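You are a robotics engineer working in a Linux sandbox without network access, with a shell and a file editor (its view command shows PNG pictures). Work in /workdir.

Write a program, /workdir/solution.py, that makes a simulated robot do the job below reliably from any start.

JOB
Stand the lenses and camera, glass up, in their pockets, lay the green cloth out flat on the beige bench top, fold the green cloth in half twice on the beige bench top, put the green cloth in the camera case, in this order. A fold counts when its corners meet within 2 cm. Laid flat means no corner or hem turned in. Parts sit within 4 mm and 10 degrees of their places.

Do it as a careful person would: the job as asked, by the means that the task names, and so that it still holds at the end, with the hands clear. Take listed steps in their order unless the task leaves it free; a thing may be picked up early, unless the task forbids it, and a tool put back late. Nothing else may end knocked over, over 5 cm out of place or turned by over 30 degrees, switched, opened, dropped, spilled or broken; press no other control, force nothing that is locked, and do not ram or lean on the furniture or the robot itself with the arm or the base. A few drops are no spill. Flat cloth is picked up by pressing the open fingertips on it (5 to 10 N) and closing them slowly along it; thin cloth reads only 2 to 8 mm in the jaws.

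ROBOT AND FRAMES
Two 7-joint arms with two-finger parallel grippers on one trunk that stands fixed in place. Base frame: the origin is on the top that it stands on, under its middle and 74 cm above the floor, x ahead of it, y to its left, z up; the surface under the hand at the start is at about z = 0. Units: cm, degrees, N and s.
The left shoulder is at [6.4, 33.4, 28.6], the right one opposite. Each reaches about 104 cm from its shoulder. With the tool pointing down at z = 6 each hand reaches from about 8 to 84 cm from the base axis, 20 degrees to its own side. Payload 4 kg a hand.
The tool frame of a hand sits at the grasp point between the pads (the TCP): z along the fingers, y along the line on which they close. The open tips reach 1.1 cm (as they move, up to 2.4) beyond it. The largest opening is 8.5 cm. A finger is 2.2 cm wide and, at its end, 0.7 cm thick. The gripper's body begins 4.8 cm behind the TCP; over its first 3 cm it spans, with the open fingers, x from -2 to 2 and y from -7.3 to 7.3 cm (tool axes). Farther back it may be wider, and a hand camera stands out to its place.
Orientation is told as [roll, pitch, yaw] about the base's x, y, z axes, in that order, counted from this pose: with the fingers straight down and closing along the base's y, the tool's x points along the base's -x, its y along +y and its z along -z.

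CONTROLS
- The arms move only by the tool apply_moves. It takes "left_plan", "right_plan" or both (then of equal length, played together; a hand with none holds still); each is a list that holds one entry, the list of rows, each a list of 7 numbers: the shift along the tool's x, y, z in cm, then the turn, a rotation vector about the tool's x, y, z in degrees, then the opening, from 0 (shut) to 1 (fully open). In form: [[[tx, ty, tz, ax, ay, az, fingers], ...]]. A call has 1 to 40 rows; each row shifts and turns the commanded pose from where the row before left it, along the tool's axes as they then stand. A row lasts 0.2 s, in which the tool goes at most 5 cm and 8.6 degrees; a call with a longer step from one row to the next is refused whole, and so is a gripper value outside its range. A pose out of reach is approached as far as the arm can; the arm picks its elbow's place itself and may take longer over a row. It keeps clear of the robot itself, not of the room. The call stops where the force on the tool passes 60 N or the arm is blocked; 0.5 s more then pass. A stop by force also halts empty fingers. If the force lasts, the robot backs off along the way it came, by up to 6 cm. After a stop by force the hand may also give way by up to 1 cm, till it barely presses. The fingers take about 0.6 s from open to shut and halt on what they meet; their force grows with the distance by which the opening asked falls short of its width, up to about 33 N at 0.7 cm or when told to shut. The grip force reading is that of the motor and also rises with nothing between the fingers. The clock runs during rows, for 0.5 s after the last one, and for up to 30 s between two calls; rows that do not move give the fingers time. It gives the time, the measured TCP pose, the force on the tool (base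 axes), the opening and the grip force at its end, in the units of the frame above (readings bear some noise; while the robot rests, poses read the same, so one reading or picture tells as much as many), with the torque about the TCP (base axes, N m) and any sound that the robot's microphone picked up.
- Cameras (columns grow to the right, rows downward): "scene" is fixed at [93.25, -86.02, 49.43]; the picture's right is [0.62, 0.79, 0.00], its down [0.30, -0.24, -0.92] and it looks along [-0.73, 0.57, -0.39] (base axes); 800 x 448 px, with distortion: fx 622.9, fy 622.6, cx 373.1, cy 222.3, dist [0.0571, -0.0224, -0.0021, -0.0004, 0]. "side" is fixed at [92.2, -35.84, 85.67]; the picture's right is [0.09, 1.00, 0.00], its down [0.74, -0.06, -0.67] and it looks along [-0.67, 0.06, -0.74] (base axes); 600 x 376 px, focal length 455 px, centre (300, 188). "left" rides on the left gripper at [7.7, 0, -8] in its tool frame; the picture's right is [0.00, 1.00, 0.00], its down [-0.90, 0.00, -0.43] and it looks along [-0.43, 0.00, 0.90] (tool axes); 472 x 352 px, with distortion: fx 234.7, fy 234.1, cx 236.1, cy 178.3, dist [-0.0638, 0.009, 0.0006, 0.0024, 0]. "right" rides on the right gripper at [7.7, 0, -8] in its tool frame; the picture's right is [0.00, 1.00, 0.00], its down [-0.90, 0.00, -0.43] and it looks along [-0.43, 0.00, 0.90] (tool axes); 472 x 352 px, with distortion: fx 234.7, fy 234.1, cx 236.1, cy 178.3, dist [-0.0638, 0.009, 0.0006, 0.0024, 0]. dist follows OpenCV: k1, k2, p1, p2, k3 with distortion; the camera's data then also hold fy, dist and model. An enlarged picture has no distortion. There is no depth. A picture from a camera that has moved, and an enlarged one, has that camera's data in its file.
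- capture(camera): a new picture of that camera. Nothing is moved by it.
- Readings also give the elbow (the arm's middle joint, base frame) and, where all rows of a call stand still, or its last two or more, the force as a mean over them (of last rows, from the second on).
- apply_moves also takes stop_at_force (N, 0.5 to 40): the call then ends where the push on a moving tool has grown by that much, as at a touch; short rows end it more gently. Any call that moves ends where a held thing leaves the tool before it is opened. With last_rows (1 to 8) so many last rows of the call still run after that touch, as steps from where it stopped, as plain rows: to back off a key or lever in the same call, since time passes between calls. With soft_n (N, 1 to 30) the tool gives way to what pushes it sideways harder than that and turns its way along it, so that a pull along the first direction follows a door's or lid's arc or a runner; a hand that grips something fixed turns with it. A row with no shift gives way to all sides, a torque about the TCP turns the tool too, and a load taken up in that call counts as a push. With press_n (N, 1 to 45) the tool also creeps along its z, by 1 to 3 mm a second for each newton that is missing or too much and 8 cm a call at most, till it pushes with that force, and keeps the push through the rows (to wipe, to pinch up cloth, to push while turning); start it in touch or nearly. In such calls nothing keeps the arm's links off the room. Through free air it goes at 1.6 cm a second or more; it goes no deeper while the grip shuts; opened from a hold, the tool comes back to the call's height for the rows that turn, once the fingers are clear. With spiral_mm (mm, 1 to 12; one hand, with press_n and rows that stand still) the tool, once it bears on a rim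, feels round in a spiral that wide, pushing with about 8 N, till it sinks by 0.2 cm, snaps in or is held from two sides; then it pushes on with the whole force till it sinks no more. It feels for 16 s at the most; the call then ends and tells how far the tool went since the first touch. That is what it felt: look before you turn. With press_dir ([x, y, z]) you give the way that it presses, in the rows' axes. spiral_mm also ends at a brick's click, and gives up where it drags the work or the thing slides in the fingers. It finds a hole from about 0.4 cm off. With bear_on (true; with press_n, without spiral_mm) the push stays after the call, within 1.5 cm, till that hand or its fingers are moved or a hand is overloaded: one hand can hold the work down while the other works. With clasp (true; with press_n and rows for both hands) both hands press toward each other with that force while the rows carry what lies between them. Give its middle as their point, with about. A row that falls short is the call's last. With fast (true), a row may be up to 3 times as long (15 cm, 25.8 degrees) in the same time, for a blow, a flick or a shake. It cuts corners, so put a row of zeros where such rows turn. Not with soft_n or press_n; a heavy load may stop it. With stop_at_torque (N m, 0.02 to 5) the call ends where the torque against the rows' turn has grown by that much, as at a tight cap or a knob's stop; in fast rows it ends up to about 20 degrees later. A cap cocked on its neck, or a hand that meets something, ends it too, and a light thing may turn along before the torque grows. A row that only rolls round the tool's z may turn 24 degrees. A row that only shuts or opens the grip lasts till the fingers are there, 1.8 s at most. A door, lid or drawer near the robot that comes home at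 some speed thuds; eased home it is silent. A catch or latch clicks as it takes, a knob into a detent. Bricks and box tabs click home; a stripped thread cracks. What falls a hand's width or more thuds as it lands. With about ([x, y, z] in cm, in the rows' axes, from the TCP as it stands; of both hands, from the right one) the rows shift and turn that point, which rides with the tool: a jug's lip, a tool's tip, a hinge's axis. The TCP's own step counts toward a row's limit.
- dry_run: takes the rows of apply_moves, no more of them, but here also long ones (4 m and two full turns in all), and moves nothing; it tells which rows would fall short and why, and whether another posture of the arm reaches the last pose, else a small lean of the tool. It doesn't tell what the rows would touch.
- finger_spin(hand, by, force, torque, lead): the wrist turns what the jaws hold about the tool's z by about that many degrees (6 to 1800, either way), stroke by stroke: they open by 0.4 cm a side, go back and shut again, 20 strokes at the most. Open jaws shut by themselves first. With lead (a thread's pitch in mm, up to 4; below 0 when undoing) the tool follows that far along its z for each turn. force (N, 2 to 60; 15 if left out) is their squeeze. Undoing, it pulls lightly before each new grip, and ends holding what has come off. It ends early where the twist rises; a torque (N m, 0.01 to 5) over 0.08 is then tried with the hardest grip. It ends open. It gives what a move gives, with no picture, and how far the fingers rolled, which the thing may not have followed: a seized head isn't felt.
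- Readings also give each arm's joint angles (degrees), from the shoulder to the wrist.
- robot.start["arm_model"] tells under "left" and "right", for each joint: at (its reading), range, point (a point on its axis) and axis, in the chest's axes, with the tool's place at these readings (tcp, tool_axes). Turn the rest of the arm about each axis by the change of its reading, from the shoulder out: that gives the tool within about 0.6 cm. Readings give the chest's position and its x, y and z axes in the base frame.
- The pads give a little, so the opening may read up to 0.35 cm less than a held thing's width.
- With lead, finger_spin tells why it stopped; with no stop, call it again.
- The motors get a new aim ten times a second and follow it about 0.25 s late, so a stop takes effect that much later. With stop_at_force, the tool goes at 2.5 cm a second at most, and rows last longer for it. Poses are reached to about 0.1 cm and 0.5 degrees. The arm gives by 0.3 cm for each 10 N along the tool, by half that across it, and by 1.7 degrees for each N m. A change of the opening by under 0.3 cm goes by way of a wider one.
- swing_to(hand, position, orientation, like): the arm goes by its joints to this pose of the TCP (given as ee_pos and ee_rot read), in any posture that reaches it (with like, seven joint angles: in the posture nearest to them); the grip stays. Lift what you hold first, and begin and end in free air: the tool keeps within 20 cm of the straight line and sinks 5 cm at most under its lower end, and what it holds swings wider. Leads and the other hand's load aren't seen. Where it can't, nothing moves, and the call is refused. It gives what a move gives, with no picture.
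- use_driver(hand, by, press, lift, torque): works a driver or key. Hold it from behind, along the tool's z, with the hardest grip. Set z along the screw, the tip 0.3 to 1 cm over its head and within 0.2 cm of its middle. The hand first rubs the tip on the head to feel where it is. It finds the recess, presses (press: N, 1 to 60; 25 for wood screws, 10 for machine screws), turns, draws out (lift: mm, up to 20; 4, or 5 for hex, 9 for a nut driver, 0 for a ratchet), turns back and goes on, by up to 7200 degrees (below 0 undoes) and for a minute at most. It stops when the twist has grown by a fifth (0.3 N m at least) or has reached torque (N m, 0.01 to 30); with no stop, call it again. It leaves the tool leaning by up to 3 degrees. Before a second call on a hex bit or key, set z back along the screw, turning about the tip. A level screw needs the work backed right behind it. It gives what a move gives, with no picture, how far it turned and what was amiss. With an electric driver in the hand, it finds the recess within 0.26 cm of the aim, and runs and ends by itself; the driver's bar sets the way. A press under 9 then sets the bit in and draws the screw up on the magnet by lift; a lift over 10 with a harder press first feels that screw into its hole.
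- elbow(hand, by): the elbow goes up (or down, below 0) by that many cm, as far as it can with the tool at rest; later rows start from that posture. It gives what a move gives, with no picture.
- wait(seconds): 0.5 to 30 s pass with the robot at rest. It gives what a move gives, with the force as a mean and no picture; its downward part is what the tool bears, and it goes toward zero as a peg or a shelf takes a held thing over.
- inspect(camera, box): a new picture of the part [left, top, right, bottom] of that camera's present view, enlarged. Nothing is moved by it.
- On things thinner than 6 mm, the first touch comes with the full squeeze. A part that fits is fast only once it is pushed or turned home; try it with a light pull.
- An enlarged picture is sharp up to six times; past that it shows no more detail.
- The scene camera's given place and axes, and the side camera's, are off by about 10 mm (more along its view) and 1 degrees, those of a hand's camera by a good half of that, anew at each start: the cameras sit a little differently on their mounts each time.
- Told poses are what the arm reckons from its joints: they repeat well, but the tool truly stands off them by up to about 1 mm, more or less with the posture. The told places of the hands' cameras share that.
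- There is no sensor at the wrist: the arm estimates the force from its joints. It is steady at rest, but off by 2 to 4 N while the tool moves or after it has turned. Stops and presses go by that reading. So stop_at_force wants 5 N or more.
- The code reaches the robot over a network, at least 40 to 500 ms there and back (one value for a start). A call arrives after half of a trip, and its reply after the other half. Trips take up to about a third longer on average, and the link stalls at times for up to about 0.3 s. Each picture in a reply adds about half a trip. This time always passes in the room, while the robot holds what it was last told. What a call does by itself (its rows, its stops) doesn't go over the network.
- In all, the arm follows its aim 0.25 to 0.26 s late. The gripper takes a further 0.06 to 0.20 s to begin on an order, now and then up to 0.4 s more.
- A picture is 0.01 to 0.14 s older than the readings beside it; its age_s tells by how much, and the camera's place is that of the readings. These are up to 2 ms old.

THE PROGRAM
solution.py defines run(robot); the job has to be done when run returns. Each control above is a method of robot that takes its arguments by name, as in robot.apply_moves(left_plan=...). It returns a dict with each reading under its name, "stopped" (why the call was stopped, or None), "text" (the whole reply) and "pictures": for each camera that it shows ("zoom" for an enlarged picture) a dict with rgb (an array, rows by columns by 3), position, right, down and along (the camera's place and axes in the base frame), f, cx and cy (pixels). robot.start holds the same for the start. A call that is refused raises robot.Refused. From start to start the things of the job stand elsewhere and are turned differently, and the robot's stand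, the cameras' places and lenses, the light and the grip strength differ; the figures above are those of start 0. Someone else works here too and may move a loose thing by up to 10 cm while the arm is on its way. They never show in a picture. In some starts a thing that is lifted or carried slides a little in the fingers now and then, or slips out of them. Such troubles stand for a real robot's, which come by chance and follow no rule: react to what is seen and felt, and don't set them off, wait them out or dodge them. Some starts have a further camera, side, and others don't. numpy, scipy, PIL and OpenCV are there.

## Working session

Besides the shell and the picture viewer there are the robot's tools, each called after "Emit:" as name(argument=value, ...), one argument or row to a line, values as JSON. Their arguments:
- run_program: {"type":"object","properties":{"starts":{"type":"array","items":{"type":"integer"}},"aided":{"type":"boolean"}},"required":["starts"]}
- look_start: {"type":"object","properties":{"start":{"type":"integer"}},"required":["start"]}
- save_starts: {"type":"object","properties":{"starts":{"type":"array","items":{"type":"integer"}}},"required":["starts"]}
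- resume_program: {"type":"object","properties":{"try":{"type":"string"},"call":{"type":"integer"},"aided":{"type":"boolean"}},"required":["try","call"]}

Start 0 reads:
clock: 0.0
left_ee_pos: [45.98, -0.55, 36.22]
left_ee_rot: [0.0, 0.0, 0.0]
left_force: [0.0, 0.0, 0.0]
left_wrist_torque: [0.0, 0.0, 0.0]
left_width: 8.53
left_gripper_force: 0.1
left_joint angles: [46.4, 29.6, 13.0, 57.1, -6.4, 93.9, 144.5]
left_elbow: [20.81, 18.21, 65.1]
right_ee_pos: [41.78, -43.59, 30.48]
right_ee_rot: [0.0, 0.0, -0.1]
right_force: [0.0, 0.0, 0.0]
right_wrist_torque: [0.0, 0.0, 0.0]
right_width: 8.53
right_gripper_force: 0.1
right_joint angles: [43.0, 24.4, 85.6, 97.9, -24.7, 80.9, -133.7]
right_elbow: [19.9, -21.6, 66.6]
chest position: [0.01, -0.01, 28.58]
chest axes: [[1.0, -0.0002, 0.0], [0.0002, 1.0, 0.0], [0.0, 0.0, 1.0]]
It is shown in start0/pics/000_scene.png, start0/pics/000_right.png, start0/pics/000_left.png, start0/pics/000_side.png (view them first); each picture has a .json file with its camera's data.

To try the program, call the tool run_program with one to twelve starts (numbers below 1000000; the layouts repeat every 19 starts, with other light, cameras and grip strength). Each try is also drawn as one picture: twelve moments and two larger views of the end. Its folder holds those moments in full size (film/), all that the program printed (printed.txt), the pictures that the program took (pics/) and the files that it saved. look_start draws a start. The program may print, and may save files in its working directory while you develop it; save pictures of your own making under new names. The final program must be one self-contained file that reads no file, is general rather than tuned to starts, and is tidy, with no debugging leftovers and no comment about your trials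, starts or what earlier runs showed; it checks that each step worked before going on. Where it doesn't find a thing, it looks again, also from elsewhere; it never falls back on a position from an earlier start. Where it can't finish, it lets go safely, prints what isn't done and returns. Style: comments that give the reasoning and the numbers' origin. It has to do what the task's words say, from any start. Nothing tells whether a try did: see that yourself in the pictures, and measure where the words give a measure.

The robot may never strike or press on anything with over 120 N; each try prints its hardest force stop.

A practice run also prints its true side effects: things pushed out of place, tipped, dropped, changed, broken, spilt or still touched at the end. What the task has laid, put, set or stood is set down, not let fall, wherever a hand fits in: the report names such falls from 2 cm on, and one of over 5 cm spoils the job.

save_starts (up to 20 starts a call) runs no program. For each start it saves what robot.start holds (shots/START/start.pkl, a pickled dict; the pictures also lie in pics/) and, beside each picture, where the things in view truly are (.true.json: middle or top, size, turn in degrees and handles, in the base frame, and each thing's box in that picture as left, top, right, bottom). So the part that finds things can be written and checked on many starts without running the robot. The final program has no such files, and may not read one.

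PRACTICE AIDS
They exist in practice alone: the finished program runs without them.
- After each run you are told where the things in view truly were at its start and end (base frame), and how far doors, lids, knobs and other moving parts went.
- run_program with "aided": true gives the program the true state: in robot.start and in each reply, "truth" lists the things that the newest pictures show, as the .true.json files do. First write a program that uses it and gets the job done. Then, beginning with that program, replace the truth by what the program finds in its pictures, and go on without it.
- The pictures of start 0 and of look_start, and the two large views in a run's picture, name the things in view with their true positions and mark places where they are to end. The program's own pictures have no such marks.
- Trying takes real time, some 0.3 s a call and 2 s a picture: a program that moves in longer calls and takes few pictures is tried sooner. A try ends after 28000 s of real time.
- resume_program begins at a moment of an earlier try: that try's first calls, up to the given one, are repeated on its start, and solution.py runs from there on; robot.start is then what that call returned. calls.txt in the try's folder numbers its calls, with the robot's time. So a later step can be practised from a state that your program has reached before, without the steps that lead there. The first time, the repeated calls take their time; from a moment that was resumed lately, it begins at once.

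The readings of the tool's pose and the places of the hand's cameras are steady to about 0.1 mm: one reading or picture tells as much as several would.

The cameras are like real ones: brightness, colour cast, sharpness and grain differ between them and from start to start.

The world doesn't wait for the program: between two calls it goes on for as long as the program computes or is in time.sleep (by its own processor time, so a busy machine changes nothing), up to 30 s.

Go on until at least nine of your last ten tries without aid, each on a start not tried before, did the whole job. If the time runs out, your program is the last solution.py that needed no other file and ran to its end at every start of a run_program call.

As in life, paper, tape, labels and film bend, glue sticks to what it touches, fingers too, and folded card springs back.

```bash
cd /workdir; ls -laR . | head -50; for f in start0/pics/*.json; do echo $f; cat $f; echo; done; nproc; free -g; python3 -V; pip list 2>/dev/null
```

```text
.:
total 16
drwxr-xr-x  4 agent agent 4096 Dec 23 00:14 .
drwxr-xr-x 22 root  root  4096 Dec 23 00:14 ..
drwxr-xr-x  2 agent agent 4096 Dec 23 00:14 pics
drwxr-xr-x  3 agent agent 4096 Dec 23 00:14 start0

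./pics:
total 8
drwxr-xr-x 2 agent agent 4096 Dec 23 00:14 .
drwxr-xr-x 4 agent agent 4096 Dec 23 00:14 ..

./start0:
total 12
drwxr-xr-x 3 agent agent 4096 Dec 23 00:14 .
drwxr-xr-x 4 agent agent 4096 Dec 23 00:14 ..
drwxr-xr-x 2 agent agent 4096 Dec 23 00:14 pics

./start0/pics:
total 1116
drwxr-xr-x 2 agent agent   4096 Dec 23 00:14 .
drwxr-xr-x 3 agent agent   4096 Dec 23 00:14 ..
-rw-r--r-- 1 agent agent    267 Jan  1  1970 000_left.json
-rw-r--r-- 1 agent agent 167038 Jan  1  1970 000_left.png
-rw-r--r-- 1 agent agent    270 Jan  1  1970 000_right.json
-rw-r--r-- 1 agent agent 160394 Jan  1  1970 000_right.png
-rw-r--r-- 1 agent agent    275 Jan  1  1970 000_scene.json
-rw-r--r-- 1 agent agent 473270 Jan  1  1970 000_scene.png
-rw-r--r-- 1 agent agent    192 Jan  1  1970 000_side.json
-rw-r--r-- 1 agent agent 310000 Jan  1  1970 000_side.png
start0/pics/000_left.json
{"position": [38.36, -0.56, 44.22], "right": [0.0, 1.0, -0.0015], "down": [0.9025, 0.0006, 0.4306], "along": [0.4306, -0.0014, -0.9026], "f": 234.7, "cx": 236.1, "cy": 178.3, "fy": 234.1, "dist": [-0.0638, 0.009, 0.0006, 0.0024, 0], "model": "radial", "age_s": 0.047}
start0/pics/000_right.json
{"position": [34.06, -43.62, 38.39], "right": [0.0009, 1.0, -0.002], "down": [0.9026, 0.0001, 0.4303], "along": [0.4303, -0.0022, -0.9026], "f": 234.7, "cx": 236.1, "cy": 178.3, "fy": 234.1, "dist": [-0.0638, 0.009, 0.0006, 0.0024, 0], "model": "radial", "age_s": 0.025}
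start0/pics/000_scene.json
{"position": [93.25, -86.02, 49.43], "right": [0.6171, 0.7869, 0.0], "down": [0.3038, -0.2382, -0.9225], "along": [-0.7259, 0.5692, -0.3861], "f": 622.9, "cx": 373.1, "cy": 222.3, "fy": 622.6, "dist": [0.0571, -0.0224, -0.0021, -0.0004, 0], "model": "radial", "age_s": 0.089}
start0/pics/000_side.json
{"position": [92.2, -35.84, 85.67], "right": [0.085, 0.9964, 0.0], "down": [0.7362, -0.0628, -0.6739], "along": [-0.6715, 0.0573, -0.7388], "f": 454.7, "cx": 300.0, "cy": 188.0, "age_s": 0.06}
2
               total        used        free      shared  buff/cache   available
Mem:               3           0           3           0           0           3
Swap:              0           0           0
Python 3.13.15
```

View /workdir/start0/pics/000_scene.png

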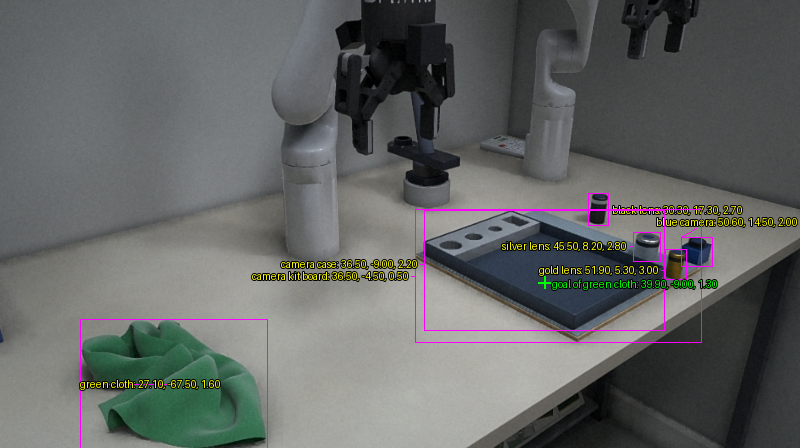

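View /workdir/start0/pics/000_right.png

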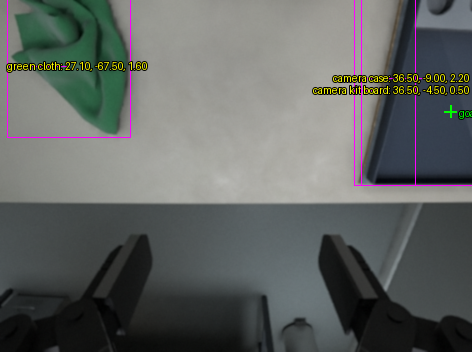

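View /workdir/start0/pics/000_left.png

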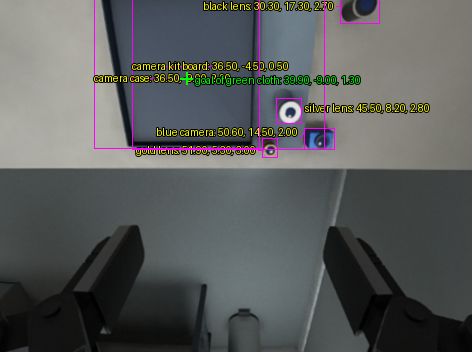

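View /workdir/start0/pics/000_side.png

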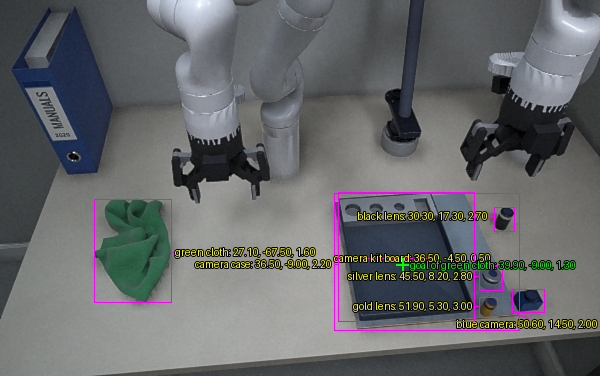

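Emit:
save_starts(
  starts=[0,1,2,3,4,5,6,7,8,9,10,11,12,13,14,15,16,17,18,19],
)

```text
shots/0: start.pkl, pics/000_scene.true.json, pics/000_right.true.json, pics/000_left.true.json, pics/000_side.true.json
shots/1: start.pkl, pics/000_scene.true.json, pics/000_right.true.json, pics/000_left.true.json, pics/000_side.true.json
shots/2: start.pkl, pics/000_scene.true.json, pics/000_right.true.json, pics/000_left.true.json, pics/000_side.true.json
shots/3: start.pkl, pics/000_scene.true.json, pics/000_right.true.json, pics/000_left.true.json, pics/000_side.true.json
shots/4: start.pkl, pics/000_scene.true.json, pics/000_right.true.json, pics/000_left.true.json, pics/000_side.true.json
shots/5: start.pkl, pics/000_scene.true.json, pics/000_right.true.json, pics/000_left.true.json, pics/000_side.true.json
shots/6: start.pkl, pics/000_scene.true.json, pics/000_right.true.json, pics/000_left.true.json, pics/000_side.true.json
shots/7: start.pkl, pics/000_scene.true.json, pics/000_right.true.json, pics/000_left.true.json, pics/000_side.true.json
shots/8: start.pkl, pics/000_scene.true.json, pics/000_right.true.json, pics/000_left.true.json, pics/000_side.true.json
shots/9: start.pkl, pics/000_scene.true.json, pics/000_right.true.json, pics/000_left.true.json, pics/000_side.true.json
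shots/10: start.pkl, pics/000_scene.true.json, pics/000_right.true.json, pics/000_left.true.json, pics/000_side.true.json
shots/11: start.pkl, pics/000_scene.true.json, pics/000_right.true.json, pics/000_left.true.json, pics/000_side.true.json
shots/12: start.pkl, pics/000_scene.true.json, pics/000_right.true.json, pics/000_left.true.json, pics/000_side.true.json
shots/13: start.pkl, pics/000_scene.true.json, pics/000_right.true.json, pics/000_left.true.json, pics/000_side.true.json
shots/14: start.pkl, pics/000_scene.true.json, pics/000_right.true.json, pics/000_left.true.json, pics/000_side.true.json
shots/15: start.pkl, pics/000_scene.true.json, pics/000_right.true.json, pics/000_left.true.json, pics/000_side.true.json
shots/16: start.pkl, pics/000_scene.true.json, pics/000_right.true.json, pics/000_left.true.json, pics/000_side.true.json
shots/17: start.pkl, pics/000_scene.true.json, pics/000_right.true.json, pics/000_left.true.json, pics/000_side.true.json
shots/18: start.pkl, pics/000_scene.true.json, pics/000_right.true.json, pics/000_left.true.json, pics/000_side.true.json
shots/19: start.pkl, pics/000_scene.true.json, pics/000_right.true.json, pics/000_left.true.json, pics/000_side.true.json
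```

```bash
cd /workdir; ls shots/0 shots/0/pics; cat shots/0/pics/000_side.true.json; echo; cat shots/0/pics/000_scene.true.json; python3 -c "
import pickle,pprint
d=pickle.load(open('shots/0/start.pkl','rb'))
for k,v in d.items():
    if k=='pictures':
        for c,p in v.items(): print(c,{a:(b if a!='rgb' else b.shape) for a,b in p.items()})
    else: print(k,':',v)
import cv2,scipy,numpy; print(cv2.__version__,scipy.__version__,numpy.__version__)
try:
    import matplotlib; print('mpl')
except Exception as e: print(e)
try:
    import mujoco; print('mj')
except Exception as e: print(e)
"; which gcc g++ cc
```

```text
shots/0:
pics
start.pkl

shots/0/pics:
000_left.json
000_left.png
000_left.true.json
000_right.json
000_right.png
000_right.true.json
000_scene.json
000_scene.png
000_scene.true.json
000_side.json
000_side.png
000_side.true.json
{"time_s": 0.0, "things": [{"name": "silver lens", "centre": [45.5, 8.2, 2.8], "size": [3.6, 3.6, 3.8], "yaw": -157.0, "tilt": 0, "foot_top_z": [0.9, 4.7], "box": [479, 266, 502, 290]}, {"name": "black lens", "centre": [30.3, 17.3, 2.7], "size": [2.9, 2.9, 5.4], "yaw": -10.0, "tilt": 0, "foot_top_z": [0.0, 5.4], "box": [494, 207, 514, 231]}, {"name": "gold lens", "centre": [51.9, 5.3, 3.0], "size": [2.3, 2.3, 4.2], "yaw": 37.0, "tilt": 0, "foot_top_z": [0.9, 5.1], "box": [479, 297, 497, 317]}, {"name": "blue camera", "centre": [50.6, 14.5, 2.0], "size": [3.0, 4.2, 4.0], "yaw": 2.0, "tilt": 0, "foot_top_z": [0.0, 4.0], "box": [512, 289, 544, 312]}, {"name": "green cloth", "centre": [27.1, -67.5, 1.6], "corners": [[43.5, -63.4, 0.6], [17.0, -63.3, 1.6], [17.0, -74.3, 3.8], [39.9, -69.4, 0.3]], "top_z": 5.7, "own_corners": [[22.1, -74.5, 0.1], [17.9, -68.2, 0.1], [40.0, -69.1, 0.1], [25.5, -75.7, 0.1]], "lies_open": 0.27, "box": [94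, 199, 171, 302]}, {"name": "beige bench top", "top": [16.5, -19.5, 0.0], "size": [144.0, 80.0], "yaw": 90.0}, {"name": "camera case", "top": [39.9, -9.0, 1.3], "size": [22.0, 22.8], "yaw": 90.0}, {"name": "camera kit board", "centre": [36.5, -4.5, 0.5], "size": [33.0, 33.0, 0.9], "yaw": 90.0, "tilt": 0, "foot_top_z": [0.0, 0.9], "box": [334, 193, 519, 330]}, {"name": "camera case", "centre": [36.5, -9.0, 2.2], "size": [22.8, 30.6, 2.6], "yaw": 90.0, "tilt": 0, "foot_top_z": [0.9, 3.5], "box": [338, 192, 474, 321]}]}
{"time_s": 0.0, "things": [{"name": "silver lens", "centre": [45.5, 8.2, 2.8], "size": [3.6, 3.6, 3.8], "yaw": -157.0, "tilt": 0, "foot_top_z": [0.9, 4.7], "box": [633, 232, 660, 261]}, {"name": "black lens", "centre": [30.3, 17.3, 2.7], "size": [2.9, 2.9, 5.4], "yaw": -10.0, "tilt": 0, "foot_top_z": [0.0, 5.4], "box": [588, 193, 608, 225]}, {"name": "gold lens", "centre": [51.9, 5.3, 3.0], "size": [2.3, 2.3, 4.2], "yaw": 37.0, "tilt": 0, "foot_top_z": [0.9, 5.1], "box": [665, 249, 686, 279]}, {"name": "blue camera", "centre": [50.6, 14.5, 2.0], "size": [3.0, 4.2, 4.0], "yaw": 2.0, "tilt": 0, "foot_top_z": [0.0, 4.0], "box": [681, 237, 712, 266]}, {"name": "green cloth", "centre": [27.1, -67.5, 1.6], "corners": [[43.5, -63.4, 0.6], [17.0, -63.3, 1.6], [17.0, -74.3, 3.8], [39.9, -69.4, 0.3]], "top_z": 5.7, "own_corners": [[22.1, -74.5, 0.1], [17.9, -68.2, 0.1], [40.0, -69.1, 0.1], [25.5, -75.7, 0.1]], "lies_open": 0.27, "box": [80, 319, 267, 449]}, {"name": "beige bench top", "top": [16.5, -19.5, 0.0], "size": [144.0, 80.0], "yaw": 90.0}, {"name": "camera case", "top": [39.9, -9.0, 1.3], "size": [22.0, 22.8], "yaw": 90.0}, {"name": "camera kit board", "centre": [36.5, -4.5, 0.5], "size": [33.0, 33.0, 0.9], "yaw": 90.0, "tilt": 0, "foot_top_z": [0.0, 0.9], "box":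 [415, 209, 701, 342]}, {"name": "camera case", "centre": [36.5, -9.0, 2.2], "size": [22.8, 30.6, 2.6], "yaw": 90.0, "tilt": 0, "foot_top_z": [0.9, 3.5], "box": [424, 210, 664, 330]}]}stopped : None
text : clock: 0.0
left_ee_pos: [45.98, -0.55, 36.22]
left_ee_rot: [0.0, 0.0, 0.0]
left_force: [0.0, 0.0, 0.0]
left_wrist_torque: [0.0, 0.0, 0.0]
left_width: 8.53
left_gripper_force: 0.1
left_joint angles: [46.4, 29.6, 13.0, 57.1, -6.4, 93.9, 144.5]
left_elbow: [20.81, 18.21, 65.1]
right_ee_pos: [41.78, -43.59, 30.48]
right_ee_rot: [0.0, 0.0, -0.1]
right_force: [0.0, 0.0, 0.0]
right_wrist_torque: [0.0, 0.0, 0.0]
right_width: 8.53
right_gripper_force: 0.1
right_joint angles: [43.0, 24.4, 85.6, 97.9, -24.7, 80.9, -133.7]
right_elbow: [19.9, -21.6, 66.6]
chest position: [0.01, -0.01, 28.58]
chest axes: [[1.0, -0.0002, 0.0], [0.0002, 1.0, 0.0], [0.0, 0.0, 1.0]]
clock : 0.0
left_ee_pos : [45.98, -0.55, 36.22]
left_ee_rot : [0.0, 0.0, 0.0]
left_force : [0.0, 0.0, 0.0]
left_wrist_torque : [0.0, 0.0, 0.0]
left_width : 8.53
left_gripper_force : 0.1
left_joint angles : [46.4, 29.6, 13.0, 57.1, -6.4, 93.9, 144.5]
left_elbow : [20.81, 18.21, 65.1]
right_ee_pos : [41.78, -43.59, 30.48]
right_ee_rot : [0.0, 0.0, -0.1]
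right_force : [0.0, 0.0, 0.0]
right_wrist_torque : [0.0, 0.0, 0.0]
right_width : 8.53
right_gripper_force : 0.1
right_joint angles : [43.0, 24.4, 85.6, 97.9, -24.7, 80.9, -133.7]
right_elbow : [19.9, -21.6, 66.6]
chest position : [0.01, -0.01, 28.58]
chest axes : [[1.0, -0.0002, 0.0], [0.0002, 1.0, 0.0], [0.0, 0.0, 1.0]]
scene {'position': array([ 93.25, -86.02,  49.43]), 'right': array([0.6171, 0.7869, 0.    ]), 'down': array([ 0.3038, -0.2382, -0.9225]), 'along': array([-0.7259,  0.5692, -0.3861]), 'f': 622.9, 'cx': 373.1, 'cy': 222.3, 'fy': 622.6, 'dist': array([ 0.0571, -0.0224, -0.0021, -0.0004,  0.    ]), 'model': 'radial', 'age_s': 0.089, 'rgb': (448, 800, 3)}
right {'position': array([ 34.06, -43.62,  38.39]), 'right': array([ 9.e-04,  1.e+00, -2.e-03]), 'down': array([9.026e-01, 1.000e-04, 4.303e-01]), 'along': array([ 0.4303, -0.0022, -0.9026]), 'f': 234.7, 'cx': 236.1, 'cy': 178.3, 'fy': 234.1, 'dist': array([-0.0638,  0.009 ,  0.0006,  0.0024,  0.    ]), 'model': 'radial', 'age_s': 0.025, 'rgb': (352, 472, 3)}
left {'position': array([38.36, -0.56, 44.22]), 'right': array([ 0.    ,  1.    , -0.0015]), 'down': array([9.025e-01, 6.000e-04, 4.306e-01]), 'along': array([ 0.4306, -0.0014, -0.9026]), 'f': 234.7, 'cx': 236.1, 'cy': 178.3, 'fy': 234.1, 'dist': array([-0.0638,  0.009 ,  0.0006,  0.0024,  0.    ]), 'model': 'radial', 'age_s': 0.047, 'rgb': (352, 472, 3)}
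side {'position': array([ 92.2 , -35.84,  85.67]), 'right': array([0.085 , 0.9964, 0.    ]), 'down': array([ 0.7362, -0.0628, -0.6739]), 'along': array([-0.6715,  0.0573, -0.7388]), 'f': 454.7, 'cx': 300.0, 'cy': 188.0, 'age_s': 0.06, 'rgb': (376, 600, 3)}
arm_model : {'left': {'at': [46.44, 29.6, 12.97, 57.08, -6.36, 93.88, 144.47], 'range': [[-175.0, 175.0], [-126.0, 126.0], [-175.0, 175.0], [2.0, 145.0], [-175.0, 175.0], [-117.0, 117.0], [-175.0, 175.0]], 'point': [[6.0, 33.0, -12.83], [6.39, 33.37, 0.0], [14.01, 26.28, 18.3], [20.81, 18.23, 36.52], [37.36, 5.62, 37.87], [45.95, -0.54, 38.6], [45.96, -0.55, 21.85]], 'axis': [[0.0, 0.0, -1.0], [0.7246, 0.6891, 0.0], [0.3404, -0.358, 0.8695], [0.5716, 0.813, 0.1109], [0.8117, -0.58, 0.0684], [0.5814, 0.8136, 0.0004], [0.0008, -0.0001, -1.0]], 'slides': [False, False, False, False, False, False, False], 'tcp': [45.97, -0.55, 7.65], 'tool_axes': [[-1.0, 0.0003, -0.0008], [0.0003, 1.0, -0.0001], [0.0008, -0.0001, -1.0]]}, 'right': {'at': [42.98, 24.41, 85.6, 97.94, -24.68, 80.91, -133.74], 'range': [[-175.0, 175.0], [-126.0, 126.0], [-175.0, 175.0], [2.0, 145.0], [-175.0, 175.0], [-117.0, 117.0], [-175.0, 175.0]], 'point': [[6.0, -33.0, -12.83], [6.37, -33.39, 0.0], [13.16, -27.93, 19.16], [19.91, -21.57, 38.06], [34.52, -36.03, 34.52], [41.76, -43.58, 32.85], [41.78, -43.58, 16.11]], 'axis': [[0.0, 0.0, 1.0], [-0.6818, 0.7316, 0.0], [-0.3024, -0.2818, -0.9106], [0.6119, 0.6751, -0.4121], [-0.6821, 0.7142, 0.1572], [0.7232, 0.6906, 0.0003], [-0.0008, 0.0004, 1.0]], 'slides': [False, False, False, False, False, False, False], 'tcp': [41.8, -43.58, 1.9], 'tool_axes': [[-1.0, 0.001, -0.0008], [0.001, 1.0, -0.0004], [0.0008, -0.0004, -1.0]]}}
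4.12.0 1.16.1 2.3.5
No module named 'matplotlib'
mjwhich: no gcc in (/usr/local/sbin:/usr/local/bin:/usr/sbin:/usr/bin:/sbin:/bin)
which: no g++ in (/usr/local/sbin:/usr/local/bin:/usr/sbin:/usr/bin:/sbin:/bin)
which: no cc in (/usr/local/sbin:/usr/local/bin:/usr/sbin:/usr/bin:/sbin:/bin)
```

```bash
cd /workdir; mkdir -p dev; python3 -c "
import pickle,cv2,numpy as np
for cam in ['side','scene']:
  for part in range(2):
    ims=[]
    for s in range(part*10,part*10+10):
        d=pickle.load(open(f'shots/{s}/start.pkl','rb'))
        im=d['pictures'][cam]['rgb'][:,:,::-1].copy()
        im=cv2.resize(im,(600,376) if cam=='side' else (640,358))
        cv2.putText(im,str(s),(5,25),0,0.8,(0,255,255),2)
        ims.append(im)
    ims+= [np.zeros_like(ims[0])]*2
    cv2.imwrite(f'dev/{cam}{part}.png',np.vstack([np.hstack(ims[i*3:i*3+3]) for i in range(4)]))
"
```

```text
(no output)
```

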